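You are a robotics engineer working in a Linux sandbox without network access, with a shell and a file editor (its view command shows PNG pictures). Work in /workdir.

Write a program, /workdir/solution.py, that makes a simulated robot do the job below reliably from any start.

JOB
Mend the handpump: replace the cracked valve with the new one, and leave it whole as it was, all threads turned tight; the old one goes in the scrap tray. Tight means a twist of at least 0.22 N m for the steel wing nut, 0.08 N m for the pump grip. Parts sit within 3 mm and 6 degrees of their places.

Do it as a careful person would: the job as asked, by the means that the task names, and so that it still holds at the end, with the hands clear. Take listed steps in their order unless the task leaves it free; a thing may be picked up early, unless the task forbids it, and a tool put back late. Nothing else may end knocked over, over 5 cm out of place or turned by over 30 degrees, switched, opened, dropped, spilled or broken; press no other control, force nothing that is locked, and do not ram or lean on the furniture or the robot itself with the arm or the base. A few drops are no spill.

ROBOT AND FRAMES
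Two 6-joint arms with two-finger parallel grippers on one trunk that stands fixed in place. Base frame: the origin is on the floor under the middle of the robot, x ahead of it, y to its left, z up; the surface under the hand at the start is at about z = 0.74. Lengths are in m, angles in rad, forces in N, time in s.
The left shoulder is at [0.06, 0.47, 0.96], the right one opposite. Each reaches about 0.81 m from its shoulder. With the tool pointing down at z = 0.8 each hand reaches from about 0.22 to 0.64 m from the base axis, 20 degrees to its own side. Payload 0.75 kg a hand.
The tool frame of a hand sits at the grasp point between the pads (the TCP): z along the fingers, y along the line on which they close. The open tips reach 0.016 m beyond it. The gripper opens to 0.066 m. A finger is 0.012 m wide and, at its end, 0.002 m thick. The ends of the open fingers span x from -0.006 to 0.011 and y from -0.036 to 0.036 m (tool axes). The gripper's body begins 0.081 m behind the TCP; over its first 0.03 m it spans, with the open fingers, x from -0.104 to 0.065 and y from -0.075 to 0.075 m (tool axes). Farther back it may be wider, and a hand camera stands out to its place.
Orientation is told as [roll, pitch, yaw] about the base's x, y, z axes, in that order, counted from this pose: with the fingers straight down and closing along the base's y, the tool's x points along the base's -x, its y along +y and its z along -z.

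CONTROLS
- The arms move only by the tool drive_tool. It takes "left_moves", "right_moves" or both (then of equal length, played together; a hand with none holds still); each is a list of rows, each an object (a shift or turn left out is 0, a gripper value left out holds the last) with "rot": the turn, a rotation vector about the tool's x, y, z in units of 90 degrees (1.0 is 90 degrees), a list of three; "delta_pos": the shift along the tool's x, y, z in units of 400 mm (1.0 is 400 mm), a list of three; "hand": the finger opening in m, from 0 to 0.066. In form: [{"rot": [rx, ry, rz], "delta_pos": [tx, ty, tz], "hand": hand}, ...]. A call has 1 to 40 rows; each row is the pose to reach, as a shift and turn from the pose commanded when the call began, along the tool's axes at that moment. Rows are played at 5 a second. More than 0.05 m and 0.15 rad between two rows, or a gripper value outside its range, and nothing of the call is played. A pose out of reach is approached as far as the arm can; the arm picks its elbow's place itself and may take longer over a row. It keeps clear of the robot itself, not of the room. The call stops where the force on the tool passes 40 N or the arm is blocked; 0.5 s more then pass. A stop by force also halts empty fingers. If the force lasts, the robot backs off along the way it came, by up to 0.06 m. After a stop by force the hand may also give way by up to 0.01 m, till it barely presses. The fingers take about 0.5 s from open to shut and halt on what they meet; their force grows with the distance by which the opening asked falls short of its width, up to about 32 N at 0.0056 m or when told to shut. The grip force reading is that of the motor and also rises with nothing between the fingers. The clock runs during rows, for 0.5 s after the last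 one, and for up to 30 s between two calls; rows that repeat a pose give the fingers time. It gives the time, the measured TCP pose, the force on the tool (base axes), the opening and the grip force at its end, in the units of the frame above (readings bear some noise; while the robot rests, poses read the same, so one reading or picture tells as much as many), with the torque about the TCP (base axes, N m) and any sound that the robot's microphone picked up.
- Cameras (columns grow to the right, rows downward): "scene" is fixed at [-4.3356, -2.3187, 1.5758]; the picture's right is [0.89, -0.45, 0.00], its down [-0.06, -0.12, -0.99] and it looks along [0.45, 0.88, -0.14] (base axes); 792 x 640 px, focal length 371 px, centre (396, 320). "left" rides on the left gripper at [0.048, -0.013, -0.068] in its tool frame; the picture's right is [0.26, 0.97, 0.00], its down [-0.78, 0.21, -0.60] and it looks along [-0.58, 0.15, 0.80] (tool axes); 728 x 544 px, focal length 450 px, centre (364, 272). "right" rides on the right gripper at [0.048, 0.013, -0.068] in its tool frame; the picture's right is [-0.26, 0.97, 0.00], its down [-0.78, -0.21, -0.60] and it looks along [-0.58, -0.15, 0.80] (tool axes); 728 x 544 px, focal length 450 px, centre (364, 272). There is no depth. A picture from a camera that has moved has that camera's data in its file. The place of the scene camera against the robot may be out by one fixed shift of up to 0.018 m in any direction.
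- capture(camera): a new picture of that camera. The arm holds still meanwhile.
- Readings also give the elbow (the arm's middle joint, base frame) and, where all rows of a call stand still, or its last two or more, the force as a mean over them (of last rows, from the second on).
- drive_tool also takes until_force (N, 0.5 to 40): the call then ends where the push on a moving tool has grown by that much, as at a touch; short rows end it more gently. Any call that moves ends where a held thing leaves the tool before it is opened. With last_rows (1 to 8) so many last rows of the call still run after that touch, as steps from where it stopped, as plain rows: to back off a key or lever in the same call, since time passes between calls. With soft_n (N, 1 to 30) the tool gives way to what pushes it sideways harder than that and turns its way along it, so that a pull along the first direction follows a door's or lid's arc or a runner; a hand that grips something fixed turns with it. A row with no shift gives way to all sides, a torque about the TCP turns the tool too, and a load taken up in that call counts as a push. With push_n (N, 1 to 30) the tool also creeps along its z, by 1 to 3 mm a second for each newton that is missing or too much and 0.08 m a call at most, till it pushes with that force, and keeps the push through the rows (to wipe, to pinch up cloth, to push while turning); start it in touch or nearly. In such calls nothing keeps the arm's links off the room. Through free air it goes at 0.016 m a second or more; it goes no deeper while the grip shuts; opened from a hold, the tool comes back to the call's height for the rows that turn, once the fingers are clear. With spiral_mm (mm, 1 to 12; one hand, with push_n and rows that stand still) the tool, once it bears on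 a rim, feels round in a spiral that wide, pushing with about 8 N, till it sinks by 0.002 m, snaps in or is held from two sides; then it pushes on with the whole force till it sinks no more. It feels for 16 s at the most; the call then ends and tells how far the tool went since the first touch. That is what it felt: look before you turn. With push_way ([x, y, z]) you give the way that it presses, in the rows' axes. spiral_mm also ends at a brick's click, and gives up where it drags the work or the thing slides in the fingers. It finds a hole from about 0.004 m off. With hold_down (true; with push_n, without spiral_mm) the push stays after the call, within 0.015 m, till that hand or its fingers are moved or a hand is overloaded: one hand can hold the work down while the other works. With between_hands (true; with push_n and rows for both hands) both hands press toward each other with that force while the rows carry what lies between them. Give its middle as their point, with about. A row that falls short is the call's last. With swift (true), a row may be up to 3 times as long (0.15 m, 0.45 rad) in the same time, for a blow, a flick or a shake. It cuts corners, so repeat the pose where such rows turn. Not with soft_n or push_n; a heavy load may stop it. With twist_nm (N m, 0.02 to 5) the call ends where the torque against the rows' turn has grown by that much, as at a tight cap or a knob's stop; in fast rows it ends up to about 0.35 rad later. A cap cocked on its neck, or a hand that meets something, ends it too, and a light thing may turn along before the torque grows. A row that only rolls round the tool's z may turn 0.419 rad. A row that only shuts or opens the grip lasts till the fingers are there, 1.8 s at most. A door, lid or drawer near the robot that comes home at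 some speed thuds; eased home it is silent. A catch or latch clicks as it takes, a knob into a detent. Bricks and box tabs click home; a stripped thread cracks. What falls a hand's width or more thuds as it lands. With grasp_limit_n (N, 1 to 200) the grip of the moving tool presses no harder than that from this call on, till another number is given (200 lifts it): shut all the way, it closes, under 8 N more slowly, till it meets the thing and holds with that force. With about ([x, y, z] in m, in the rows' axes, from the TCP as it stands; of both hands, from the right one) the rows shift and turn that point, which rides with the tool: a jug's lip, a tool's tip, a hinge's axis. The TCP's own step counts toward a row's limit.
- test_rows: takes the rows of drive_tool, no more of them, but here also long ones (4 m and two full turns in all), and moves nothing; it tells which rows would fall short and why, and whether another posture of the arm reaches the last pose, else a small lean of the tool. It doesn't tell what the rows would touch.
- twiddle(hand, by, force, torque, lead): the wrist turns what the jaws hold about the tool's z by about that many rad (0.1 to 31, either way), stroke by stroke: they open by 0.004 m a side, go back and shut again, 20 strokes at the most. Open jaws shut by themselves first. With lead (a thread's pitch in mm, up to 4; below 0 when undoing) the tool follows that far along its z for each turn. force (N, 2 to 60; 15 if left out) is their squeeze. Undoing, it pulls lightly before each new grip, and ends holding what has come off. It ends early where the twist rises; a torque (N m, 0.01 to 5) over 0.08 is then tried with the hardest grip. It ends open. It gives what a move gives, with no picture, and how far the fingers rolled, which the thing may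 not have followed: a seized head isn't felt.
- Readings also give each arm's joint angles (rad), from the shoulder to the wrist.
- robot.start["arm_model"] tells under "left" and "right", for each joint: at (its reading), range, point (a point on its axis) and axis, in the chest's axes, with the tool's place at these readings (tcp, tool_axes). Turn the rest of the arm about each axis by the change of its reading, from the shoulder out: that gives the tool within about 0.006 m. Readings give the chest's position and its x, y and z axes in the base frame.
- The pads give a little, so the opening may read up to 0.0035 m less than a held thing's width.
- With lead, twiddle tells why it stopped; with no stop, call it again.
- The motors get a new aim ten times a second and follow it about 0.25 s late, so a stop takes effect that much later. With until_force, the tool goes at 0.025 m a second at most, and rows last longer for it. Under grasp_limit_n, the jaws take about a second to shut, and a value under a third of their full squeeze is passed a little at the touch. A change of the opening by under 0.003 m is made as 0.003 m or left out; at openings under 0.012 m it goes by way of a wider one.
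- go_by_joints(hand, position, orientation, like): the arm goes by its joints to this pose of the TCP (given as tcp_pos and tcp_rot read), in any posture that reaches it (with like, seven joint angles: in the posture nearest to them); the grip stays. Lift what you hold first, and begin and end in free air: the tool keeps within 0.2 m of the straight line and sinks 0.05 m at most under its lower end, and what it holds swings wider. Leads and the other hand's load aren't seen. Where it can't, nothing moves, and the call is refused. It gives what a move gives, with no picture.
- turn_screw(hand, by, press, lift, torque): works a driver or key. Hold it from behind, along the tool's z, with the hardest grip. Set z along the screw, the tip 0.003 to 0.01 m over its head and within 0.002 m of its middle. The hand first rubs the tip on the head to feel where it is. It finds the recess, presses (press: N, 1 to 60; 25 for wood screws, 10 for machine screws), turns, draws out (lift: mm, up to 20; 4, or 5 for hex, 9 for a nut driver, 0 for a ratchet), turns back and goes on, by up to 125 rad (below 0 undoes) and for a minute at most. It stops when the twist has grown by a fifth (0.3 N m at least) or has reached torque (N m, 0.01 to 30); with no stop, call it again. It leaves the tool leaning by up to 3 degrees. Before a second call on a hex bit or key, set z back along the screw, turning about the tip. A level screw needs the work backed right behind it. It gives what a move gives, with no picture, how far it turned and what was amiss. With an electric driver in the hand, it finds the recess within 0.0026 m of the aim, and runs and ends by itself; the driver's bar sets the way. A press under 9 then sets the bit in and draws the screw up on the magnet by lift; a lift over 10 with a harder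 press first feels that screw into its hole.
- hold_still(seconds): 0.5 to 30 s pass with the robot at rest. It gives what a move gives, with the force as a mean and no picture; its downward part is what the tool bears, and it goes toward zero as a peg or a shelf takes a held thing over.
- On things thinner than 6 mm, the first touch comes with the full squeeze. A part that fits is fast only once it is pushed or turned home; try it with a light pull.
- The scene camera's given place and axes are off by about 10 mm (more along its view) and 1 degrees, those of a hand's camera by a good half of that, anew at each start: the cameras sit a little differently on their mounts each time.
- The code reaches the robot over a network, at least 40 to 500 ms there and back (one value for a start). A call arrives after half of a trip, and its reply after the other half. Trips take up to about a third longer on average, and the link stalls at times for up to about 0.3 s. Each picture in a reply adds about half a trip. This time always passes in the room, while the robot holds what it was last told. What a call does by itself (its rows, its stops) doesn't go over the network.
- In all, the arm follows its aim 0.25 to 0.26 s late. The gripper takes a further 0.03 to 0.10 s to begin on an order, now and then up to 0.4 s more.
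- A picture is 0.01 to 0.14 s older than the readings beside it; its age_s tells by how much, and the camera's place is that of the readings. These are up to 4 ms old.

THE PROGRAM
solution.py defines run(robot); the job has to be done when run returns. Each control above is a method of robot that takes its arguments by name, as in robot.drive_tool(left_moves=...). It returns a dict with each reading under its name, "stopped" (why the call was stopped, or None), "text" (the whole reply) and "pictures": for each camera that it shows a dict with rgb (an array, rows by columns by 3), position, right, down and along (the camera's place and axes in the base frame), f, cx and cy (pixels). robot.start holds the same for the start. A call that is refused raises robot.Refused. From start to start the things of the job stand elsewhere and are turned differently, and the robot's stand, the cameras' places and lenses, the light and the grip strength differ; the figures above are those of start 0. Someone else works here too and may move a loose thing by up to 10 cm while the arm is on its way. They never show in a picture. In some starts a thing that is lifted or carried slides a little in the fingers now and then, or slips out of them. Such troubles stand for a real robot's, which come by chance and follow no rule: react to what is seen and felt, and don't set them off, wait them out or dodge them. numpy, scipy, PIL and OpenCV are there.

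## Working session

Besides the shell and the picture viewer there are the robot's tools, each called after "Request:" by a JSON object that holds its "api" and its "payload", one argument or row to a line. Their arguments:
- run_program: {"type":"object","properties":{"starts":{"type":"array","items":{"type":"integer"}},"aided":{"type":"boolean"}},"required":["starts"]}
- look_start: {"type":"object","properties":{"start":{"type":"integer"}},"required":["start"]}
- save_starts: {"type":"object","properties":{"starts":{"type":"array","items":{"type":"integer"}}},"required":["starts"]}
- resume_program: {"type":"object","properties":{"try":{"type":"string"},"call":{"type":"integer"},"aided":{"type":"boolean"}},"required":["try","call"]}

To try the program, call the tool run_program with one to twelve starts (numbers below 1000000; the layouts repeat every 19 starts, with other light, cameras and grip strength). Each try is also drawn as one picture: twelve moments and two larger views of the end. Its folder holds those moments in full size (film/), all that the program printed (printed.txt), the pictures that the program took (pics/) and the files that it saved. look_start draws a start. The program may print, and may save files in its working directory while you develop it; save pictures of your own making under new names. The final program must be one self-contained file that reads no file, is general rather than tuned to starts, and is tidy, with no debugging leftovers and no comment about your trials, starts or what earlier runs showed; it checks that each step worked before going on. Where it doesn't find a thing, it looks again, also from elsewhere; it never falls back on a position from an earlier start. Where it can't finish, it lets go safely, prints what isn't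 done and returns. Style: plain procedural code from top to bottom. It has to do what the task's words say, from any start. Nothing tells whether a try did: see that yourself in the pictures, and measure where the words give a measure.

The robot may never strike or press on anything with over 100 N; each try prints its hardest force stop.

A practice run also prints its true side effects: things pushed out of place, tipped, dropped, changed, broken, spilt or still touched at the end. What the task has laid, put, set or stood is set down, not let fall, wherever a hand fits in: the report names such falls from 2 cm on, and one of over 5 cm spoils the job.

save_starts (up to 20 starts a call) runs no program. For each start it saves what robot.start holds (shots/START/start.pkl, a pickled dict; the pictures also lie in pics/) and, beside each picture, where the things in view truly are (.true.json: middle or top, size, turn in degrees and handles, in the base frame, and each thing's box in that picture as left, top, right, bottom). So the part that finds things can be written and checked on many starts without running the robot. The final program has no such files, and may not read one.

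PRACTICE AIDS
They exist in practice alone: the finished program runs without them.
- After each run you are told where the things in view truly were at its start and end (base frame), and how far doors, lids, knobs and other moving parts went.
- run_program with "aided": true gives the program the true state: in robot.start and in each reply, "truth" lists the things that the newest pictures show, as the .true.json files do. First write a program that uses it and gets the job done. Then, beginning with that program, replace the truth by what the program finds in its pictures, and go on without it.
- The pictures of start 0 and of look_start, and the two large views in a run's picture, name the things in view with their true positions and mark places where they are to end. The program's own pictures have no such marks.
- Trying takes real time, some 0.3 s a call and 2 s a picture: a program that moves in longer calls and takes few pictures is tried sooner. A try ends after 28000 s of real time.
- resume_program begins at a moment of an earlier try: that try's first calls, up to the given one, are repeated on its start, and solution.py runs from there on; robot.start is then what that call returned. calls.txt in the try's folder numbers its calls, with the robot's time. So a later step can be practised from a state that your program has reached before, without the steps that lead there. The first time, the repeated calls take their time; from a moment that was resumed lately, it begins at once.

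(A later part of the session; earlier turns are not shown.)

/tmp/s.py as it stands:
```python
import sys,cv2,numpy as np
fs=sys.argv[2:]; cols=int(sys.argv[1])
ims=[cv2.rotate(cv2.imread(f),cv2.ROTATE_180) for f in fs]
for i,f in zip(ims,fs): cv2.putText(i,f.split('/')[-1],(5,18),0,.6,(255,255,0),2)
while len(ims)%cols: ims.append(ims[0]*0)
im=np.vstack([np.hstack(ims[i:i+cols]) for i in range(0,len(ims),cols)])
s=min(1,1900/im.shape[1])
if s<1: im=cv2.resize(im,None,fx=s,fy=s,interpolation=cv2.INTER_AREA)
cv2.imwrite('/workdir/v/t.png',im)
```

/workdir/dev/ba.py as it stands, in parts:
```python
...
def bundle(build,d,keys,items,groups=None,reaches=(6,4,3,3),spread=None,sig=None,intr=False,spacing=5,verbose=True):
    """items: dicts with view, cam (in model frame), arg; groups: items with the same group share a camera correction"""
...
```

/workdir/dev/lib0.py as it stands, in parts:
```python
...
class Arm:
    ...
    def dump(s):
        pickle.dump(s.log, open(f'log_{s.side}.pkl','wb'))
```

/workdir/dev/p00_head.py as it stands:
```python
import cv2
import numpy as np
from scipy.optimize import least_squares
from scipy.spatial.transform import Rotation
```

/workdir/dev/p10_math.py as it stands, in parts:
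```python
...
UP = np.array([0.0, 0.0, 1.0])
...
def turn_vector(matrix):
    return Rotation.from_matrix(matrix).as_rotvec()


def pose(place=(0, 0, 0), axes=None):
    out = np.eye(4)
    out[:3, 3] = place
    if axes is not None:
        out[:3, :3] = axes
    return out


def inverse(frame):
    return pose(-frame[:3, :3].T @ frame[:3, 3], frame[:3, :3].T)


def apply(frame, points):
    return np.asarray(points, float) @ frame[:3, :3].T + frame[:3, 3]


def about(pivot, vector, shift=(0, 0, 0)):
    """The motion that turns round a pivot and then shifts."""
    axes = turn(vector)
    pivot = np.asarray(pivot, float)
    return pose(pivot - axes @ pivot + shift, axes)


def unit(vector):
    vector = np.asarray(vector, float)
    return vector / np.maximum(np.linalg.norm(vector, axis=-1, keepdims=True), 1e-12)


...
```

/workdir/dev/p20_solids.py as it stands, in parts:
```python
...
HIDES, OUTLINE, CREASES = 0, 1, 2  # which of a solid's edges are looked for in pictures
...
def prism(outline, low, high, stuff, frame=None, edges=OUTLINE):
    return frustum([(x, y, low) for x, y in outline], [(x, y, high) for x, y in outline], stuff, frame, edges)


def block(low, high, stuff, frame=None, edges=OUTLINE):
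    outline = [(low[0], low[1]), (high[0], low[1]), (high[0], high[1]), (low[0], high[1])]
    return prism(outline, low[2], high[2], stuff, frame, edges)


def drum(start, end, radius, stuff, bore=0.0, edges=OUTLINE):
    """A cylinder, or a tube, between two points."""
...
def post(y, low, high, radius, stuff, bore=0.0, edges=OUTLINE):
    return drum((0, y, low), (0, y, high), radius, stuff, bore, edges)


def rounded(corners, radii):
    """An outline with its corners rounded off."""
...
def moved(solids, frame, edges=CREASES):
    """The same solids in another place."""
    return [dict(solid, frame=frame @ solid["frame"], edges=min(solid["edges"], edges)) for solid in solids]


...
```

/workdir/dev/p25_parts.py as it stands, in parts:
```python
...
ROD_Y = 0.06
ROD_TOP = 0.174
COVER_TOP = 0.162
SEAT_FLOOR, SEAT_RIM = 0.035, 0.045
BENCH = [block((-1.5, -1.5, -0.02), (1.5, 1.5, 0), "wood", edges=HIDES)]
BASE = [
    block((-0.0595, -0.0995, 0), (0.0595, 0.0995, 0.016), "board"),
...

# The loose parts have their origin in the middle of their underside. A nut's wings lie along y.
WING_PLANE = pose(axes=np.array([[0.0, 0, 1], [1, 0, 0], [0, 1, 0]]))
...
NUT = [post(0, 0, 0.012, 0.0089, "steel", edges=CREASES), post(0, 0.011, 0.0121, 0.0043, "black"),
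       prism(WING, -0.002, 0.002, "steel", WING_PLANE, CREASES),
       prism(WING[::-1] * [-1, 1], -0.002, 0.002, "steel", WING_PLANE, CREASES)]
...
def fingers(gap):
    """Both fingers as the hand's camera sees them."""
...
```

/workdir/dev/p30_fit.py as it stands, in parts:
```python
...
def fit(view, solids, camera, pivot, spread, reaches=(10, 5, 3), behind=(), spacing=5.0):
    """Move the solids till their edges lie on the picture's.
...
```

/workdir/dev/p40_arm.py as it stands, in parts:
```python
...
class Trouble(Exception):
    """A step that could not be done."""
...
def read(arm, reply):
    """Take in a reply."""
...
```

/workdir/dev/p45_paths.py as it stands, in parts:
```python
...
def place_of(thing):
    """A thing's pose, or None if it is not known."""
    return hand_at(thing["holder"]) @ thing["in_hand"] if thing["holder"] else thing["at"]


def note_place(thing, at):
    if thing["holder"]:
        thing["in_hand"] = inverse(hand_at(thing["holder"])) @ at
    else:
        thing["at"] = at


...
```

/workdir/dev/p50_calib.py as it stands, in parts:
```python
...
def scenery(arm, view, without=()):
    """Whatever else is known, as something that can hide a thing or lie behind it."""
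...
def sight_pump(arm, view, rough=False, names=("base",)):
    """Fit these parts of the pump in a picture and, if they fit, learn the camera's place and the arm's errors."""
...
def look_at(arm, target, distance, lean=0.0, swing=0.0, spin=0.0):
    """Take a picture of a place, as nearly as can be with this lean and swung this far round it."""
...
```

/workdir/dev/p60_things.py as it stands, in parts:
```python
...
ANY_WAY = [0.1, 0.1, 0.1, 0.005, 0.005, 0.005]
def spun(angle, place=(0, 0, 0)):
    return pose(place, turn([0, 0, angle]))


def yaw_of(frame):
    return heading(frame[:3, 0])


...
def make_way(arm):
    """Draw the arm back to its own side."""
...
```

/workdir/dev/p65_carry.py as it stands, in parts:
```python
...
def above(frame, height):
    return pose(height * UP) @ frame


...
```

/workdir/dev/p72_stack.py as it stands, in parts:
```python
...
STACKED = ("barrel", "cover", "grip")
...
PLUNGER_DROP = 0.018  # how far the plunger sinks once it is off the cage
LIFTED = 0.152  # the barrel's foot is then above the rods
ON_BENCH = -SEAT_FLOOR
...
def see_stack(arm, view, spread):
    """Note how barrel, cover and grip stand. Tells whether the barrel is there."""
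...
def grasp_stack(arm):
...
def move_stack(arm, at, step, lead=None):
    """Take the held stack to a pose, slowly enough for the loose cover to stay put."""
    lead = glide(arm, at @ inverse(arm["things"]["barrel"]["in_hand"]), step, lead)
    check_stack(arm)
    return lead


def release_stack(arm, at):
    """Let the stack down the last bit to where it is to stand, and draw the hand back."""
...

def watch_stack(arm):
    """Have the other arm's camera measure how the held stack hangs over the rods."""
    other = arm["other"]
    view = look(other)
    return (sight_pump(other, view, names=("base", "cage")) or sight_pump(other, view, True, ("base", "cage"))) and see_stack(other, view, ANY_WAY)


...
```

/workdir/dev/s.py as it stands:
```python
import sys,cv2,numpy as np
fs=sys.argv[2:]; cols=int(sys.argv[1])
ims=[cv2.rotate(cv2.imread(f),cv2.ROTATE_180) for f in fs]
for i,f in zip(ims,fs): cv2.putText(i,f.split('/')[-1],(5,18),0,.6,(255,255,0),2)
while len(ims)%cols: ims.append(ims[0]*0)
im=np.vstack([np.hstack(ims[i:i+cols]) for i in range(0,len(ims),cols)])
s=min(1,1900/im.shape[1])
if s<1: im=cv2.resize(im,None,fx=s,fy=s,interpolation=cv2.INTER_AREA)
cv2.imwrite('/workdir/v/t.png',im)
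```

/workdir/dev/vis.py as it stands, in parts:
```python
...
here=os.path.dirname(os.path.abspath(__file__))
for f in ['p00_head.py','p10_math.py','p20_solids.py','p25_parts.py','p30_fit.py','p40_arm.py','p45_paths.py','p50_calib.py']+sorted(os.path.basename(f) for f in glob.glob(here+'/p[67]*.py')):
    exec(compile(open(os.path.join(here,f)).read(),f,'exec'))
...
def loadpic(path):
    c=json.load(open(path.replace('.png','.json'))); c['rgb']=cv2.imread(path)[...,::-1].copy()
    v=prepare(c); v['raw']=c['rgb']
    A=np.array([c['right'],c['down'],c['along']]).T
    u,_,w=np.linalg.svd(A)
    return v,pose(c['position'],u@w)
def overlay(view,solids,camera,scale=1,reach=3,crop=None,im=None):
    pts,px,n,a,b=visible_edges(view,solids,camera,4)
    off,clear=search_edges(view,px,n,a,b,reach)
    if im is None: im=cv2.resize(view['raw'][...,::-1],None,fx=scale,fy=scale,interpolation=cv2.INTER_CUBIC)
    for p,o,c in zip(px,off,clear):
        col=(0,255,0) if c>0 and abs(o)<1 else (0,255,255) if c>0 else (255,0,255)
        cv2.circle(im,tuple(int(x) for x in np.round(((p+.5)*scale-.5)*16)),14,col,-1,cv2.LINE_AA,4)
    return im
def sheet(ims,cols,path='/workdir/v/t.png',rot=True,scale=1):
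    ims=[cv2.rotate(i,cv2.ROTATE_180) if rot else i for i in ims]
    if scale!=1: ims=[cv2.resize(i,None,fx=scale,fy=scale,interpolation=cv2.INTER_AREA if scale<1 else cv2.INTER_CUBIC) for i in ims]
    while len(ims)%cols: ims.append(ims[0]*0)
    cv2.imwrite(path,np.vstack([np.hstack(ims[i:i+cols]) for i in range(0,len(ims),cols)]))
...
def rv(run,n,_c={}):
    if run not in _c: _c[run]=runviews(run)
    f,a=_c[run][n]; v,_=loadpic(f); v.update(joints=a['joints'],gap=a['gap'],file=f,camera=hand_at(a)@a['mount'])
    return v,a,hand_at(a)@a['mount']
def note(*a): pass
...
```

View /workdir/v/t.png

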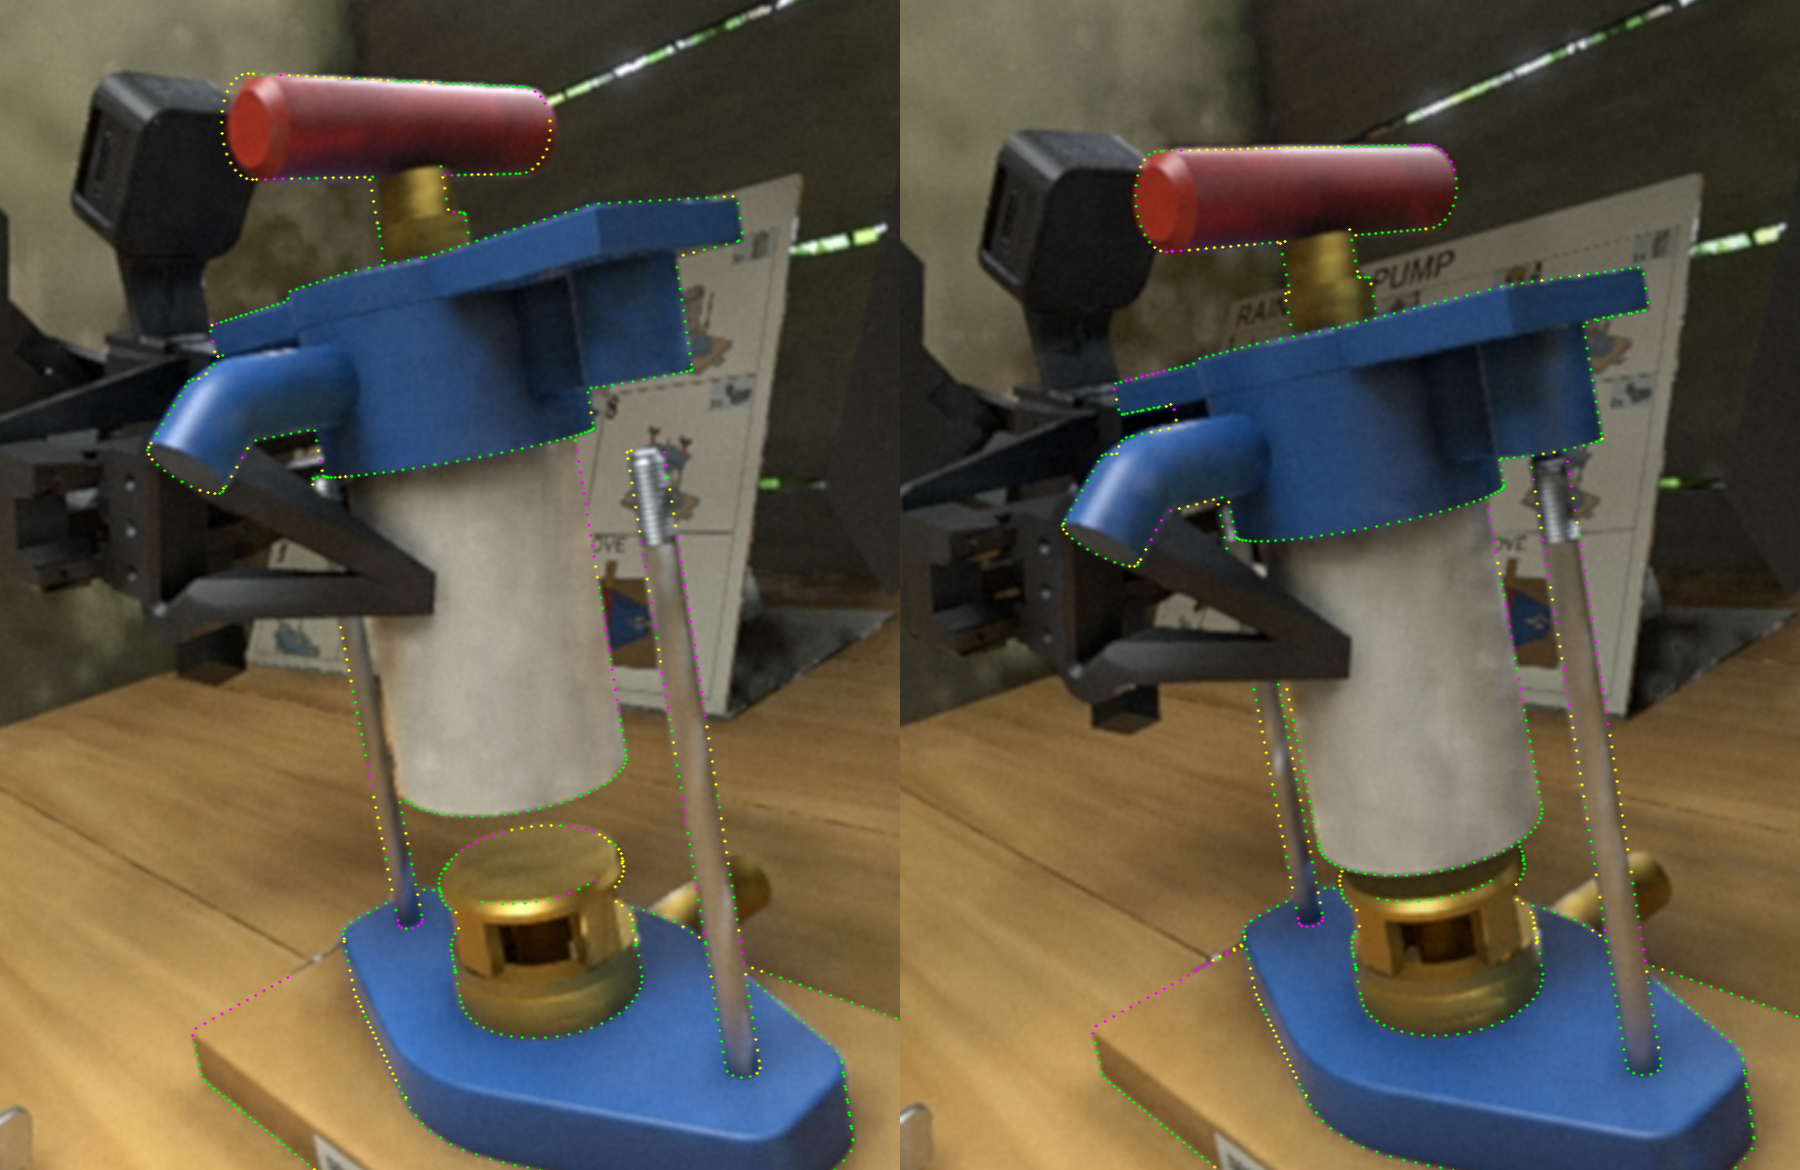

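```bash
cd /workdir/runs; for r in 01[0-9]_start4 02*; do echo $r $(ls $r/pics/*.png 2>/dev/null | xargs -n1 basename | tr '\n' ' '); done; ls -d 00*
```

```text
010_start4 056_left.png
011_start4 056_left.png 069_left.png 076_left.png 079_left.png 081_left.png 084_left.png 086_left.png 088_left.png 091_left.png 093_left.png 095_left.png 098_left.png 100_left.png 103_left.png
012_start4 104_left.png 114_left.png 116_left.png 119_left.png 121_left.png 123_left.png 125_left.png 128_left.png 130_left.png 132_left.png 134_left.png 138_left.png
013_start4 105_left.png 114_left.png 117_left.png 119_left.png 122_left.png 124_left.png 126_left.png 128_left.png 131_left.png 133_left.png 135_left.png 138_left.png
014_start4 000_left.png 000_right.png 000_scene.png 010_right.png 013_right.png
015_start4 139_left.png 147_left.png 150_left.png 153_left.png 158_left.png 165_left.png 168_left.png 179_left.png 195_left.png 198_left.png 200_left.png
016_start4 202_left.png 209_left.png 217_left.png 221_left.png 223_left.png 225_left.png 227_left.png 229_left.png 231_left.png 233_left.png 236_left.png
017_start4 237_left.png 243_left.png 246_left.png 248_left.png 250_left.png 253_left.png 256_left.png 258_left.png 260_left.png 262_left.png 265_left.png
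018_start4 266_left.png 271_left.png 274_left.png 276_left.png 282_left.png
019_start4 267_left.png 272_left.png 275_left.png 277_left.png 283_left.png 285_left.png 287_left.png 290_left.png 293_left.png 296_left.png 298_left.png 304_left.png 306_left.png 308_left.png 310_left.png 313_left.png
020_start4 314_left.png 319_left.png 324_left.png 325_left.png 330_left.png 334_left.png 338_left.png 342_left.png 349_left.png 353_left.png 357_left.png 360_left.png
021_start4 315_left.png 317_left.png 319_right.png 321_right.png 323_right.png 326_left.png 333_left.png 342_left.png 349_left.png 358_left.png 369_left.png 380_left.png 382_right.png 393_right.png 395_right.png 397_right.png 399_right.png 401_right.png
002_start1
003_start4
004_start0
004_start2
004_start4
004_start6
005_start0
005_start1
006_start0
006_start4
007_start4
008_start4
009_start4
```

```bash
cd /workdir/runs; ls 004_start0/pics 005_start0/pics 006_start4/pics 007_start4/pics 008_start4/pics 009_start4/pics | grep -v json | tr '\n' ' '; cd 016_start4/pics; python /workdir/dev/s.py 3 209_left.png 217_left.png 221_left.png 223_left.png 225_left.png 227_left.png
```

```text
004_start0/pics: 000_left.png 000_right.png 000_scene.png 003_left.png 006_left.png 008_left.png 010_left.png 013_left.png  005_start0/pics: 000_left.png 000_right.png 000_scene.png  006_start4/pics: 000_left.png 000_right.png 000_scene.png  007_start4/pics: 000_left.png 000_right.png 000_scene.png 006_left.png 008_left.png 012_left.png 014_left.png 017_left.png 020_left.png 022_left.png 025_left.png 028_left.png 030_left.png 054_left.png  008_start4/pics: 055_left.png 065_left.png 067_left.png 069_left.png 073_left.png 077_left.png 081_left.png 084_left.png  009_start4/pics: 056_left.png 078_left.png 080_left.png 083_left.png 086_left.png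 089_left.png 
```

View /workdir/v/t.png

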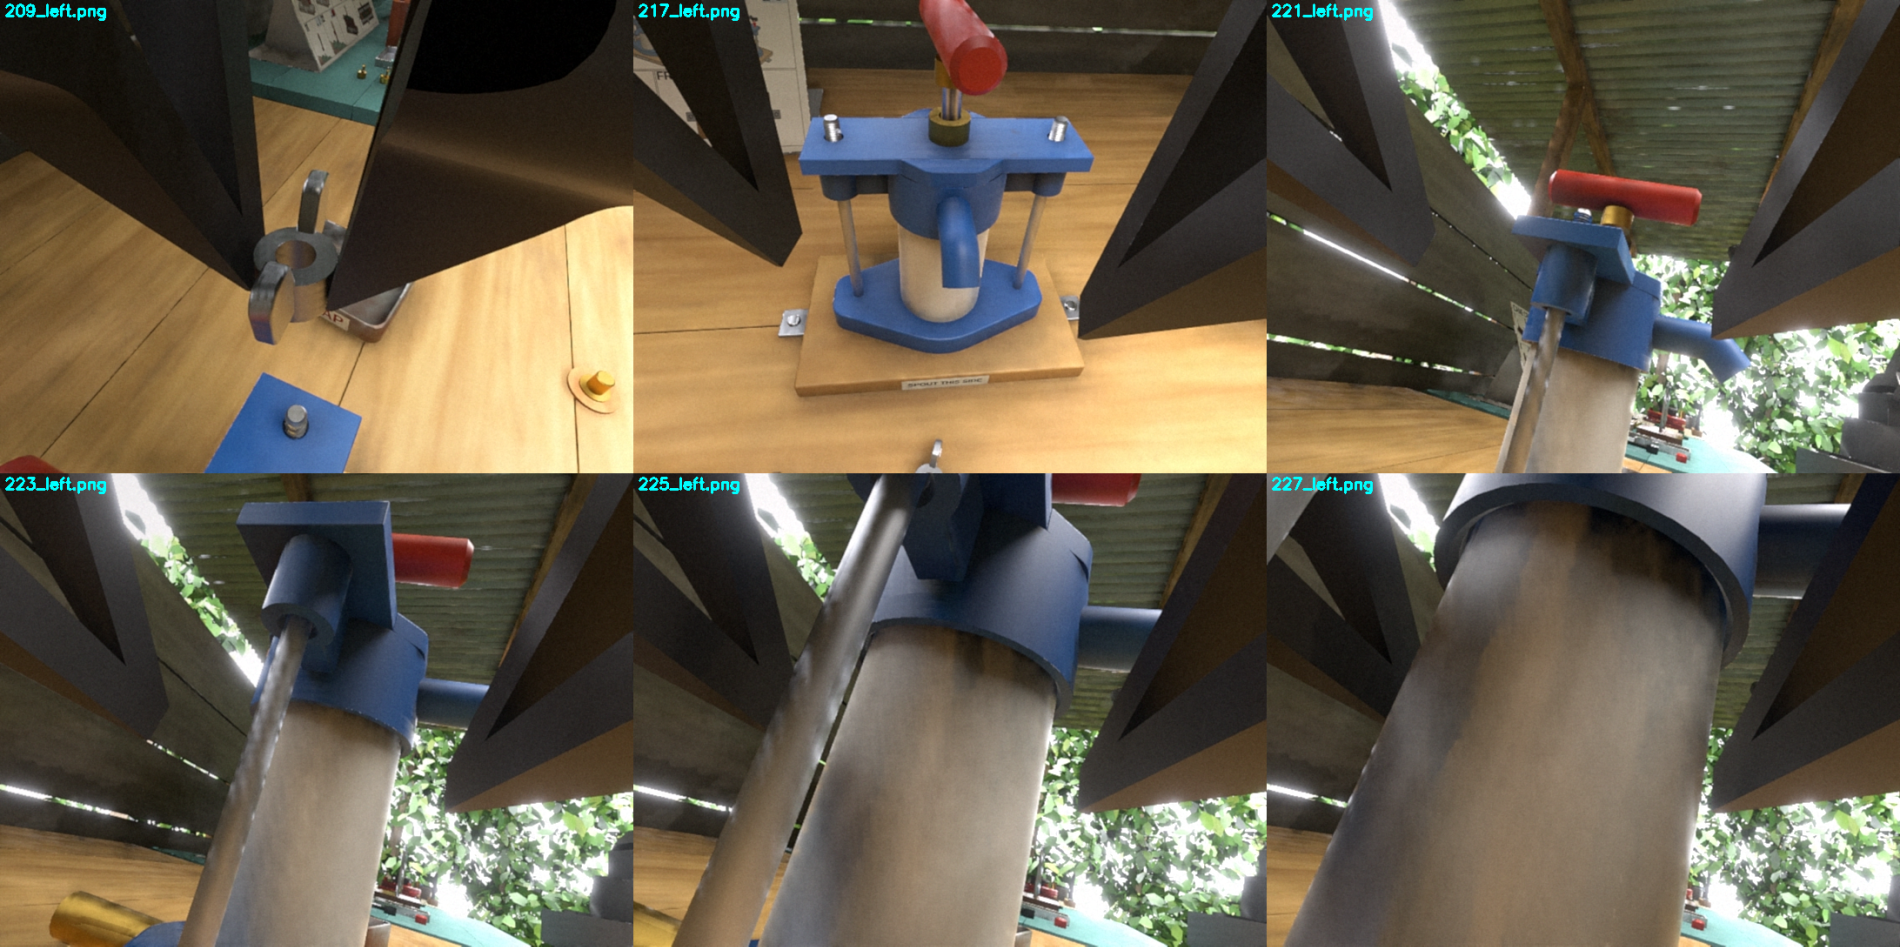

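```bash
cd /workdir/dev; cat pump1.py pump2.py; ls ../runs/004_start*/pics/*.png ../runs/007_start4/pics/*.png ../runs/014_start4/pics/*.png | tr '\n' ' '; cd ../runs; python /workdir/dev/s.py 5 007_start4/pics/0{12,14,17,20,22,25,28,30,54}_left.png 014_start4/pics/01*right.png 004_start0/pics/0{06,08,10,13}_left.png 004_start2/pics/0{06,08,10,13}_left.png
```

```text
from ba import *
from fing1 import fingers
from model0 import model,D0
import glob,pickle
F=dict(tip=.0165,front=.008,back=-.0019,inner=0.,outer=.0017,sf=.199,sb=.36,si=.10,so=.448)
def coarse(v,S,c,behind):
    k=8; m=12
    us,vs=np.meshgrid((np.arange(-m,91+m)+.5)*k,(np.arange(-m,68+m)+.5)*k)
    rays=rays_through(v,c,np.c_[us.ravel(),vs.ravel()])
    st=stuff_along(S,c[:3,3],rays)[0].reshape(us.shape)
    free=(cast(behind,c[:3,3],rays)[1]<0).reshape(us.shape)[m:-m,m:-m]
    blue=cv2.resize((v['tint'][...,0]>.08).astype('f4'),(91,68),interpolation=cv2.INTER_AREA)
    sc=cv2.matchTemplate((st==0).astype('f4'),((2*blue-1)*free).astype('f4'),cv2.TM_CCORR)
    j,i=np.unravel_index(sc.argmax(),sc.shape)
    r=rays_through(v,c,[v['centre'],v['centre']+(np.array([i,j])-m)*k])
    return pose(c[:3,3],turn(np.cross(r[0],r[1]))@c[:3,:3])
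if __name__=='__main__':
    D=dict(D0,spout_x=.058,board_z=.015,base_x=.044,base_y=.077)
    items=[]
    for s,Y in ((2,.2),(4,.3),(6,.15)):
        fs=sorted(glob.glob(f'/workdir/runs/004_start{s}/pics/*_left.png'))[1:]
        log=pickle.load(open(f'/workdir/runs/004_start{s}/log_left.pkl','rb'))
        snaps=[i for i,l in enumerate(log) if l[0].startswith('snap')]
        its=[]
        c=mount('left')
        for f,gap in zip(fs,(.066,.044,.022)):
            v,_=loadpic(f)
            if gap==.066:
                m,share,count,_=fit(v,fingers(F,gap),c,c[:3,3],[.01]*3+[.005]*3,reaches=(50,25,10,5)); c=inverse(m)@c
            its.append(dict(view=v,cam=c.copy(),arg=gap))
        bundle(fingers,F,[],its,[0,0,0],reaches=(4,3),spread=[.01]*3+[.005]*3,verbose=False); M=its[0]['cam']
        print(s,(M-mount('left'))[:3,3]*1000,np.degrees(turn_vector(M[:3,:3]@mount('left')[:3,:3].T)))
        for f,i in list(zip(fs,snaps))[5:]:
            v,c0=loadpic(f); c=pose(-np.array([.49,Y,.74]))@c0; S=model(D)
            fg=lambda c:moved(fingers(F,.066),c@inverse(M),edges=False)
            c=coarse(v,S,c,fg(c))
            m,share,count,cov=fit(v,S,c,c[:3,3],[.1]*3+[.02]*3,reaches=(24,16,8,4,3),behind=fg(c)); c=inverse(m)@c
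            print(f'{share:.2f}',end=' ')
            if share>.5: items.append(dict(view=v,cam=c,arg=fg(c),start=s,Y=Y,M=M,file=f,log=log[i-1],prev=log[i-3]))
        print()
    def build(d,fg): return model(d)+fg
    keys=[k for k in D if k not in('base_lo','cover_y','hub_hi')]
    bundle(build,D,keys,items,reaches=(5,3,3),intr=True,spacing=8)
    pickle.dump((D,[{k:v for k,v in it.items() if k not in('view','arg')} for it in items]),open('pump1.pkl','wb'))
    sheet([overlay(i['view'],build(D,i['arg']),i['cam']) for i in [items[k] for k in (3,36,40,60)]],2)
from pump1 import *
D,items=pickle.load(open('pump1.pkl','rb'))
D.update(base_z=.035,head_lo=.118,cover_lo=.153,cover_hi=.162,gland_hi=.174,fer_lo=.192,grip_z=.214,tip_x=.074,tip_z=.127,grip_l=.043,board_z=.016,base_r2=.04)
fg=lambda it:moved(fingers(F,.066),it['cam']@inverse(it['M']),edges=False)
for it in items:
    it['view']=loadpic(it['file'])[0]
    m,share,count,cov=fit(it['view'],model(D),it['cam'],it['cam'][:3,3],[.1]*3+[.02]*3,reaches=(6,3),behind=fg(it)); it['cam']=inverse(m)@it['cam']; it['arg']=fg(it)
def build(d,fg): return model(d)+fg
keys='board_x board_y board_z base_x base_ex base_y base_r base_r2 rod_r lug_lo spout_x spout_z tip_x tip_z grip_l tab_y tab_z'.split()
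bundle(build,D,keys,items[::2],reaches=(5,3,3),spacing=8)
bundle(build,D,[],items,reaches=(3,3))
pickle.dump((D,[{k:v for k,v in it.items() if k not in('view','arg')} for it in items]),open('pump2.pkl','wb'))
for s in (2,4,6): bundle(build,D,[],[dict(i) for i in items if i['start']==s],reaches=(3,),intr=True)
../runs/004_start0/pics/000_left.png ../runs/004_start0/pics/000_right.png ../runs/004_start0/pics/000_scene.png ../runs/004_start0/pics/003_left.png ../runs/004_start0/pics/006_left.png ../runs/004_start0/pics/008_left.png ../runs/004_start0/pics/010_left.png ../runs/004_start0/pics/013_left.png ../runs/004_start2/pics/000_left.png ../runs/004_start2/pics/000_right.png ../runs/004_start2/pics/000_scene.png ../runs/004_start2/pics/003_left.png ../runs/004_start2/pics/006_left.png ../runs/004_start2/pics/008_left.png ../runs/004_start2/pics/010_left.png ../runs/004_start2/pics/013_left.png ../runs/004_start2/pics/016_left.png ../runs/004_start2/pics/019_left.png ../runs/004_start2/pics/021_left.png ../runs/004_start2/pics/024_left.png ../runs/004_start2/pics/026_left.png ../runs/004_start2/pics/028_left.png ../runs/004_start2/pics/031_left.png ../runs/004_start2/pics/033_left.png ../runs/004_start2/pics/036_left.png ../runs/004_start2/pics/038_left.png ../runs/004_start2/pics/041_left.png ../runs/004_start2/pics/043_left.png ../runs/004_start2/pics/046_left.png ../runs/004_start2/pics/048_left.png ../runs/004_start2/pics/051_left.png ../runs/004_start2/pics/053_left.png ../runs/004_start2/pics/056_left.png ../runs/004_start2/pics/058_left.png ../runs/004_start2/pics/061_left.png ../runs/004_start2/pics/063_left.png ../runs/004_start2/pics/065_left.png ../runs/004_start2/pics/068_left.png ../runs/004_start4/pics/000_left.png ../runs/004_start4/pics/000_right.png ../runs/004_start4/pics/000_scene.png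 ../runs/004_start4/pics/003_left.png ../runs/004_start4/pics/006_left.png ../runs/004_start4/pics/008_left.png ../runs/004_start4/pics/010_left.png ../runs/004_start4/pics/013_left.png ../runs/004_start4/pics/017_left.png ../runs/004_start4/pics/019_left.png ../runs/004_start4/pics/022_left.png ../runs/004_start4/pics/024_left.png ../runs/004_start4/pics/027_left.png ../runs/004_start4/pics/029_left.png ../runs/004_start4/pics/031_left.png ../runs/004_start4/pics/034_left.png ../runs/004_start4/pics/036_left.png ../runs/004_start4/pics/038_left.png ../runs/004_start4/pics/041_left.png ../runs/004_start4/pics/043_left.png ../runs/004_start4/pics/046_left.png ../runs/004_start4/pics/048_left.png ../runs/004_start4/pics/051_left.png ../runs/004_start4/pics/053_left.png ../runs/004_start4/pics/056_left.png ../runs/004_start4/pics/059_left.png ../runs/004_start4/pics/061_left.png ../runs/004_start4/pics/064_left.png ../runs/004_start4/pics/066_left.png ../runs/004_start4/pics/069_left.png ../runs/004_start6/pics/000_left.png ../runs/004_start6/pics/000_right.png ../runs/004_start6/pics/000_scene.png ../runs/004_start6/pics/003_left.png ../runs/004_start6/pics/006_left.png ../runs/004_start6/pics/008_left.png ../runs/004_start6/pics/011_left.png ../runs/004_start6/pics/013_left.png ../runs/004_start6/pics/017_left.png ../runs/004_start6/pics/019_left.png ../runs/004_start6/pics/022_left.png ../runs/004_start6/pics/024_left.png ../runs/004_start6/pics/027_left.png ../runs/004_start6/pics/029_left.png ../runs/004_start6/pics/032_left.png ../runs/004_start6/pics/034_left.png ../runs/004_start6/pics/037_left.png ../runs/004_start6/pics/039_left.png ../runs/004_start6/pics/042_left.png ../runs/004_start6/pics/044_left.png ../runs/004_start6/pics/047_left.png ../runs/004_start6/pics/051_left.png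 ../runs/004_start6/pics/053_left.png ../runs/004_start6/pics/056_left.png ../runs/004_start6/pics/058_left.png ../runs/004_start6/pics/061_left.png ../runs/004_start6/pics/064_left.png ../runs/004_start6/pics/066_left.png ../runs/004_start6/pics/069_left.png ../runs/004_start6/pics/072_left.png ../runs/007_start4/pics/000_left.png ../runs/007_start4/pics/000_right.png ../runs/007_start4/pics/000_scene.png ../runs/007_start4/pics/006_left.png ../runs/007_start4/pics/008_left.png ../runs/007_start4/pics/012_left.png ../runs/007_start4/pics/014_left.png ../runs/007_start4/pics/017_left.png ../runs/007_start4/pics/020_left.png ../runs/007_start4/pics/022_left.png ../runs/007_start4/pics/025_left.png ../runs/007_start4/pics/028_left.png ../runs/007_start4/pics/030_left.png ../runs/007_start4/pics/054_left.png ../runs/014_start4/pics/000_left.png ../runs/014_start4/pics/000_right.png ../runs/014_start4/pics/000_scene.png ../runs/014_start4/pics/010_right.png ../runs/014_start4/pics/013_right.png 
```

```bash
cd /workdir/dev; cat > pump3.py <<'E'
from ba import *
import pickle
D=dict(bx=.0595,by=.0995,bz=.016,tabx=.0107,taby=.1214,tabz=.004,x0=.0469,ex=.015,ey=.0774,r1=.045,r2=.009,cham=.0015,
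 rod=.003,thr=.0037,thr_lo=.154,top=.174,barrel=.029,head=.0338,head_lo=.118,lug=.0108,lug_lo=.129,web=.005,web_lo=.129,
 sp_r=.0088,sp_z=.139,sp_x=.062,tip_x=.074,tip_z=.127,cx=.0219,cy=.074,cz=.153,ctop=.162,cr=.0338,cm=.013,cw=.026,gl=.0107,gl_hi=.174,
 pr=.0047,fer=.0087,fer_lo=.192,gl_l=.0425,gr=.0108,gz=.214)
def shape(d,less): return rounded([(d['x0']-less,0),(d['ex']-less*.6,d['ey']-less),(-d['ex']+less*.6,d['ey']-less),(-d['x0']+less,0),(-d['ex']+less*.6,-d['ey']+less),(d['ex']-less*.6,-d['ey']+less)],[d['r1'],d['r2'],d['r2']]*2)
def base(d):
    o,i=shape(d,0),shape(d,d['cham']); z=lambda o,h:[(x,y,h) for x,y in o]
    S=[block((-d['bx'],-d['by'],0),(d['bx'],d['by'],d['bz']),'board'),block((-d['tabx'],-d['taby'],0),(d['tabx'],d['taby'],d['tabz']),'steel'),
       prism(o,d['bz']+d['cham'],.035-d['cham'],'blue'),prism(i,d['bz'],.035,'blue'),
       drum((0.03,0,0.025),(0.095,0,0.025),0.008,'brass',edges=HIDES),post(0,SEAT_FLOOR,SEAT_RIM,0.024,'brass',bore=0.021,edges=CREASES)]
    for y in (.06,-.06): S+=[post(y,.035,d['thr_lo'],d['rod'],'steel'),post(y,d['thr_lo'],d['top'],d['thr'],'steel')]
    return S
def head(d):
    return [post(0,.035,.125,d['barrel'],'white'),post(0,d['head_lo'],d['cz'],d['head'],'blue'),post(.06,d['lug_lo'],d['cz'],d['lug'],'blue'),post(-.06,d['lug_lo'],d['cz'],d['lug'],'blue'),
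      block((-d['web'],-.06,d['web_lo']),(d['web'],.06,d['cz']),'blue'),drum((-d['sp_x'],0,d['sp_z']),(-.03,0,d['sp_z']),d['sp_r'],'blue'),drum((-d['sp_x'],0,d['sp_z']),(-d['tip_x'],0,d['tip_z']),d['sp_r'],'blue')]
def cover(d):
    return [block((-d['cx'],-d['cy'],d['cz']),(d['cx'],d['cy'],d['ctop']),'blue'),
     prism([(d['cr'],-d['cm']),(d['cr'],d['cm']),(d['cx'],d['cw']),(-d['cx'],d['cw']),(-d['cr'],d['cm']),(-d['cr'],-d['cm']),(-d['cx'],-d['cw']),(d['cx'],-d['cw'])],d['cz'],d['ctop'],'blue'),
     post(0,d['ctop'],d['gl_hi'],d['gl'],'brass')]
def plunger(d):
    return [post(0,d['ctop'],.2,d['pr'],'steel'),post(0,d['fer_lo'],.21,d['fer'],'brass'),drum((-d['gl_l'],0,d['gz']),(d['gl_l'],0,d['gz']),d['gr'],'red')]
def build(d,arg):
    return base(d)+(head(d)+cover(d)+plunger(d) if arg['full'] else [])+arg['fg']
if __name__=='__main__':
    _,items=pickle.load(open('pump2.pkl','rb'))
    for it in items:
        it['view']=loadpic(it['file'])[0]
        it['arg']=dict(full=True,fg=moved(fingers(.066),it['cam']@inverse(it['M']),HIDES)+BENCH+[post(y,.162,.184,.022,'room',edges=HIDES) for y in (.06,-.06)][:0]+moved(NUT,pose([0,.06,.162]),HIDES)+moved(NUT,pose([0,-.06,.162]),HIDES))
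    print(len(items),np.degrees([np.arcsin(-it['cam'][2,2]) for it in items]).round())
    def bias(d,its):
        out=[]
        for it in its:
            v,c=it['view'],it['cam']; fg=it['arg']['fg']
            m=fit(v,base(d),c,c[:3,3],[.02]*3+[.004]*3,(4,3),head(d)+cover(d)+plunger(d)+fg)[0]; c=inverse(m)@c
            m=fit(v,head(d),c,[0,0,.12],ANY_WAY,(4,3),base(d)+cover(d)+plunger(d)+fg)[0]
            e=apply(m,[0,0,.135])-[0,0,.135]; u=unit((np.array([0,0,.135])-c[:3,3])*[1,1,0])
            out.append([e@u*1000,e@np.cross(UP,u)*1000,e[2]*1000,np.degrees(yaw_of(m))])
        return np.array(out)
    low=[it for it in items if -it['cam'][2,2]<.6]
    b=bias(D,low); print(len(low),b.mean(0),b.std(0))
    keys=[k for k in D if k not in ('thr','thr_lo','top','ctop','cy')]
    bundle(build,D,keys,low+[it for it in items if -it['cam'][2,2]>=.6][::3],reaches=(3,3),spacing=7,sig={k:.001 for k in D})
    b=bias(D,low); print(b.mean(0),b.std(0))
    pickle.dump(D,open('pump3.pkl','wb'))
    sheet([overlay(i['view'],build(D,i['arg']),i['cam'],1.3) for i in low[::max(1,len(low)//4)][:4]],2)
E
time python pump3.py
```

```text
66 [25. 22. 22. 44. 21. 18. 20. 48. 15. 36. 29.  9. 22. 40. 27. 44. 18. 28. 31. 40. 43. 33. 30. -1. 31. 57. 13. 20. 32. 41. 36. 38. 35. 15. 49. 66. 69. 58. 61. 53. 60. 53.
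 65. 61. 34. 45. 10. 29. 33. 26. 17. 14. 40. 62. 69. 59. 49. 37. 21. 33. 36. 27. 43. 29. 24. 22.]
39 [ 1.3039  0.1327 -0.1925 -0.0609] [0.7469 0.4722 0.3967 0.147 ]
3 n 20226 median 0.237 in1 0.881 intr 
3 n 20209 median 0.238 in1 0.886 intr 
bx=0.05932(0.06), by=0.09940(0.05), bz=0.01572(0.08), tabx=0.01046(0.12), taby=0.12139(0.07), tabz=0.00450(0.12), x0=0.04749(0.09), ex=0.01559(0.08), ey=0.07763(0.05), r1=0.04569(0.70), r2=0.01043(0.30), cham=0.00108(0.07), rod=0.00366(0.02), barrel=0.02919(0.02), head=0.03369(0.05), head_lo=0.11785(0.05), lug=0.01071(0.05), lug_lo=0.12901(0.05), web=0.00532(0.26), web_lo=0.12923(0.11), sp_r=0.00875(0.03), sp_z=0.13904(0.11), sp_x=0.06211(0.17), tip_x=0.07399(0.10), tip_z=0.12715(0.11), cx=0.02173(0.07), cz=0.15322(0.07), cr=0.03364(0.16), cm=0.01296(0.33), cw=0.02611(0.24), gl=0.01069(0.04), gl_hi=0.17406(0.07), pr=0.00463(0.08), fer=0.00871(0.05), fer_lo=0.19197(0.06), gl_l=0.04208(0.09), gr=0.01086(0.02), gz=0.21409(0.04)
[-0.2171  0.0264  0.0203 -0.0557] [0.4927 0.1402 0.1657 0.1307]
real	2m17.728s
user	2m16.596s
sys	0m1.439s
```

```bash
cd /workdir/dev; python - <<'E'
s=open('p25_parts.py').read()
old=s[s.index("BASE = ["):s.index("# The loose parts")]
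new='''FLANGE = np.array([(0.0475, 0), (0.0156, 0.0776), (-0.0156, 0.0776), (-0.0475, 0), (-0.0156, -0.0776), (0.0156, -0.0776)])
BASE = [
    block((-0.0593, -0.0994, 0), (0.0593, 0.0994, 0.0157), "board"),
    block((-0.0105, -0.1214, 0), (0.0105, 0.1214, 0.0045), "steel"),
    prism(rounded(FLANGE, [0.0457, 0.0104, 0.0104] * 2), 0.0168, 0.0339, "blue"),
    prism(rounded(FLANGE - 0.0011 * unit(FLANGE), [0.0457, 0.0104, 0.0104] * 2), 0.0157, SEAT_FLOOR, "blue"),
    drum((0.03, 0, 0.025), (0.095, 0, 0.025), 0.008, "brass", edges=HIDES),
    post(0, SEAT_FLOOR, SEAT_RIM, 0.024, "brass", bore=0.021, edges=CREASES),
    post(0, SEAT_FLOOR, SEAT_FLOOR + 0.0002, 0.0118, "black"),
    post(ROD_Y, SEAT_FLOOR, ROD_TOP, 0.0037, "steel"),
    post(-ROD_Y, SEAT_FLOOR, ROD_TOP, 0.0037, "steel"),
]
BARREL = [post(0, SEAT_FLOOR, 0.125, 0.0292, "white")]
HEAD = [
    post(0, 0.1179, 0.1532, 0.0337, "blue"),
    post(ROD_Y, 0.129, 0.1532, 0.0107, "blue"),
    post(-ROD_Y, 0.129, 0.1532, 0.0107, "blue"),
    block((-0.0053, -ROD_Y, 0.1292), (0.0053, ROD_Y, 0.1532), "blue"),
    drum((-0.0621, 0, 0.139), (-0.03, 0, 0.139), 0.00875, "blue"),
    drum((-0.0621, 0, 0.139), (-0.074, 0, 0.1272), 0.00875, "blue"),
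]
COVER = [
    block((-0.0217, -0.074, 0.1532), (0.0217, 0.074, COVER_TOP), "blue"),
    prism([(0.0336, -0.013), (0.0336, 0.013), (0.0217, 0.026), (-0.0217, 0.026), (-0.0336, 0.013),
           (-0.0336, -0.013), (-0.0217, -0.026), (0.0217, -0.026)], 0.1532, COVER_TOP, "blue"),
    post(0, COVER_TOP, 0.174, 0.0107, "brass"),
    post(ROD_Y, 0.161, COVER_TOP + 0.0001, 0.0053, "black"),
    post(-ROD_Y, 0.161, COVER_TOP + 0.0001, 0.0053, "black"),
]
PLUNGER = [
    post(0, COVER_TOP, 0.2, 0.0046, "steel"),
    post(0, 0.192, 0.21, 0.0087, "brass"),
    drum((-0.0421, 0, 0.214), (0.0421, 0, 0.214), 0.0109, "red"),
]

'''
s=s.replace(old,new)
open('p25_parts.py','w').write(s)
E
grep -n "STACK\b" p*.py | head
cat > m9.py <<'E'
from vis import *
truth={11:(-5,-1),12:(3,1),13:(3,2),14:(3,2),15:(2,1)}
for n in (11,12,13,14,15):
    v,a,c=rv('021_start4',n); T=a['things']
    for k,S in dict(base=BASE,barrel=BARREL+HEAD,cover=COVER,grip=PLUNGER).items(): T[k]['solids']=S
    sight_pump(a,v,names=('base','cage')); see_stack(a,v,ANY_WAY)
    at=place_of(T['barrel'])
    print(n,apply(at,[0,0,.135])*1000,truth[n],apply(at,[0,0,.08])*1000,v['camera'][:3,3]*1000)
E
python m9.py
```

```text
11 [ -6.8953  -1.7226 205.6964] (-5, -1) [ -5.7566  -1.5106 150.7086] [-179.272  -212.9817  197.29  ]
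12 [  0.9642  -0.0769 194.2673] (3, 1) [  0.5594   0.0174 139.2689] [-179.5162 -213.1673  196.8792]
13 [  0.6152   0.6225 187.6439] (3, 2) [  0.4263   0.9314 132.6451] [-179.5986 -212.9883  196.5486]
14 [  1.1431   1.0432 183.9616] (3, 2) [  1.3582   0.7323 128.9629] [-179.6968 -213.0177  196.2715]
15 [  0.4495   0.0811 178.8724] (2, 1) [  1.061   -0.4026 123.878 ] [-179.7547 -213.0877  196.2665]
```

```bash
cd /workdir/dev; python - <<'E'
s=open('p72_stack.py').read()
old=s[s.index("def watch_stack(arm):"):]
new='''def watch_stack(arm, swings):
    """Have the other arm's camera measure, from two sides, how the held stack hangs over the rods."""
    things, other = arm["things"], arm["other"]
    at = place_of(things["barrel"])
    pivot, total, pull = apply(at, 0.135 * UP), np.diag(1 / np.square(ANY_WAY)), np.zeros(6)
    for swing in swings:
        view = look_at(other, 0.1 * UP, 0.28, 0.4, swing)
        if view and any(sight_pump(other, view, rough, ("base", "cage")) for rough in (False, True)):
            motion, share, _, covariance = fit(view, moved(things["barrel"]["solids"], at), view["camera"], pivot, ANY_WAY,
                                               (16, 8, 4, 3), scenery(other, view, ["barrel"]), 3.0)
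            along = np.r_[0, 0, 0, 0.01 * (pivot - view["camera"][:3, 3])]
            information = np.linalg.inv(covariance + np.outer(along, along)) * (share > 0.5)
            note("watch", round(share, 2), view["camera"][:3, 3], (apply(motion, pivot) - pivot) * 1000, np.degrees(turn_vector(motion[:3, :3])))  #dev
            total, pull = total + information, pull + information @ np.r_[turn_vector(motion[:3, :3]), apply(motion, pivot) - pivot]
    state = np.linalg.solve(total, pull)
    for name in STACKED:
        note_place(things[name], about(pivot, state[:3], state[3:]) @ place_of(things[name]))
    note_stack(things)  #dev


def note_stack(things):  #dev
    at = place_of(things["barrel"])  #dev
    note("stack head", apply(at, 0.135 * UP) * 1000, "foot", apply(at, 0.035 * UP) * 1000, np.degrees(turn_vector(at[:3, :3])))  #dev


def lower_stack(arm, goal, heights):
    """Let the stack down by way of these heights. Tells whether it got to the last one."""
    lead = None
    for height in heights[:-1]:
        lead = move_stack(arm, above(goal, height), 0.002, lead)
        note_stack(arm["things"])  #dev
    move_stack(arm, above(goal, heights[-1]), 0.002, lead)
    note_stack(arm["things"])  #dev
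    return place_of(arm["things"]["barrel"])[2, 3] < heights[-1] + 0.003


def put_back_stack(arm):
    things = arm["things"]
    park, swings = things["barrel"]["at"], [-0.55, 0.55]
    grasp_stack(arm)
    move_stack(arm, above(park, 0.02), 0.005)
    move_stack(arm, above(park, LIFTED - ON_BENCH), 0.01)
    move_stack(arm, pose(LIFTED * UP), 0.005)
    move_stack(arm, pose(0.066 * UP), 0.008)
    for x, y, yaw in [(0, 0, 0), (0, 0, 0), (1, 0, 0), (-1, 0, 0), (0, 1, 0), (0, -1, 0), (0, 0, 1), (0, 0, -1)]:
        watch_stack(arm, swings)
        swings.reverse()
        goal = spun(0.025 * yaw, [0.0015 * x, 0.0015 * y, 0])
        if lower_stack(arm, goal, (0.058, 0.052, 0.048, 0.037)) and lower_stack(arm, np.eye(4), (0.022,)):
            break
        move_stack(arm, above(goal, 0.066), 0.004)
    else:
        raise Trouble("the pump's upper part does not go down the rods")
    things["grip"]["in_hand"] = things["grip"]["in_hand"] @ pose(PLUNGER_DROP * UP)
    release_stack(arm, np.eye(4))
    make_way(arm["other"])


'''
s=s.replace(old,new)
open('p72_stack.py','w').write(s)
E
grep -n "checkpoint\|picture 9\|picture 10" ../runs/021_start4/log.txt; sed -n '270,330p' ../runs/021_start4/calls.txt | tr '\n' ';'
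```

```text
105:===== checkpoint 1 t=521.5
155:picture 9 left t=568.9
171:picture 10 right t=576.2
270 460.3 s capture;271 461.8 s drive_tool;272 466.4 s drive_tool;273 466.7 s capture;274 469.0 s drive_tool;275 470.4 s drive_tool;276 471.7 s drive_tool;277 473.4 s drive_tool;278 480.1 s drive_tool;279 480.4 s capture;280 482.9 s drive_tool;281 484.5 s drive_tool;282 485.8 s drive_tool;283 487.3 s drive_tool;284 488.8 s drive_tool;285 490.1 s drive_tool;286 491.8 s drive_tool;287 498.0 s drive_tool;288 498.2 s capture;289 500.1 s drive_tool;290 501.6 s drive_tool;291 502.9 s drive_tool;292 504.6 s drive_tool;293 510.8 s drive_tool;294 510.9 s capture;295 513.5 s drive_tool;296 514.8 s drive_tool;297 515.9 s drive_tool;298 517.6 s drive_tool;299 518.6 s drive_tool;300 519.8 s drive_tool;301 521.5 s drive_tool;302 526.3 s drive_tool;303 526.4 s capture;304 531.5 s drive_tool;305 533.8 s drive_tool;306 535.0 s drive_tool;307 537.1 s drive_tool;308 538.2 s drive_tool;309 539.3 s drive_tool;310 540.5 s drive_tool;311 542.2 s drive_tool;312 548.3 s drive_tool;313 548.5 s capture;314 554.7 s drive_tool;315 557.1 s drive_tool;316 558.4 s drive_tool;317 559.8 s drive_tool;318 560.9 s drive_tool;319 562.1 s drive_tool;320 563.4 s drive_tool;321 565.1 s drive_tool;322 568.9 s drive_tool;323 569.1 s capture;324 576.2 s drive_tool;325 576.4 s capture;326 582.8 s drive_tool;327 584.9 s drive_tool;328 587.8 s drive_tool;329 589.6 s drive_tool;330 591.5 s drive_tool;
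```

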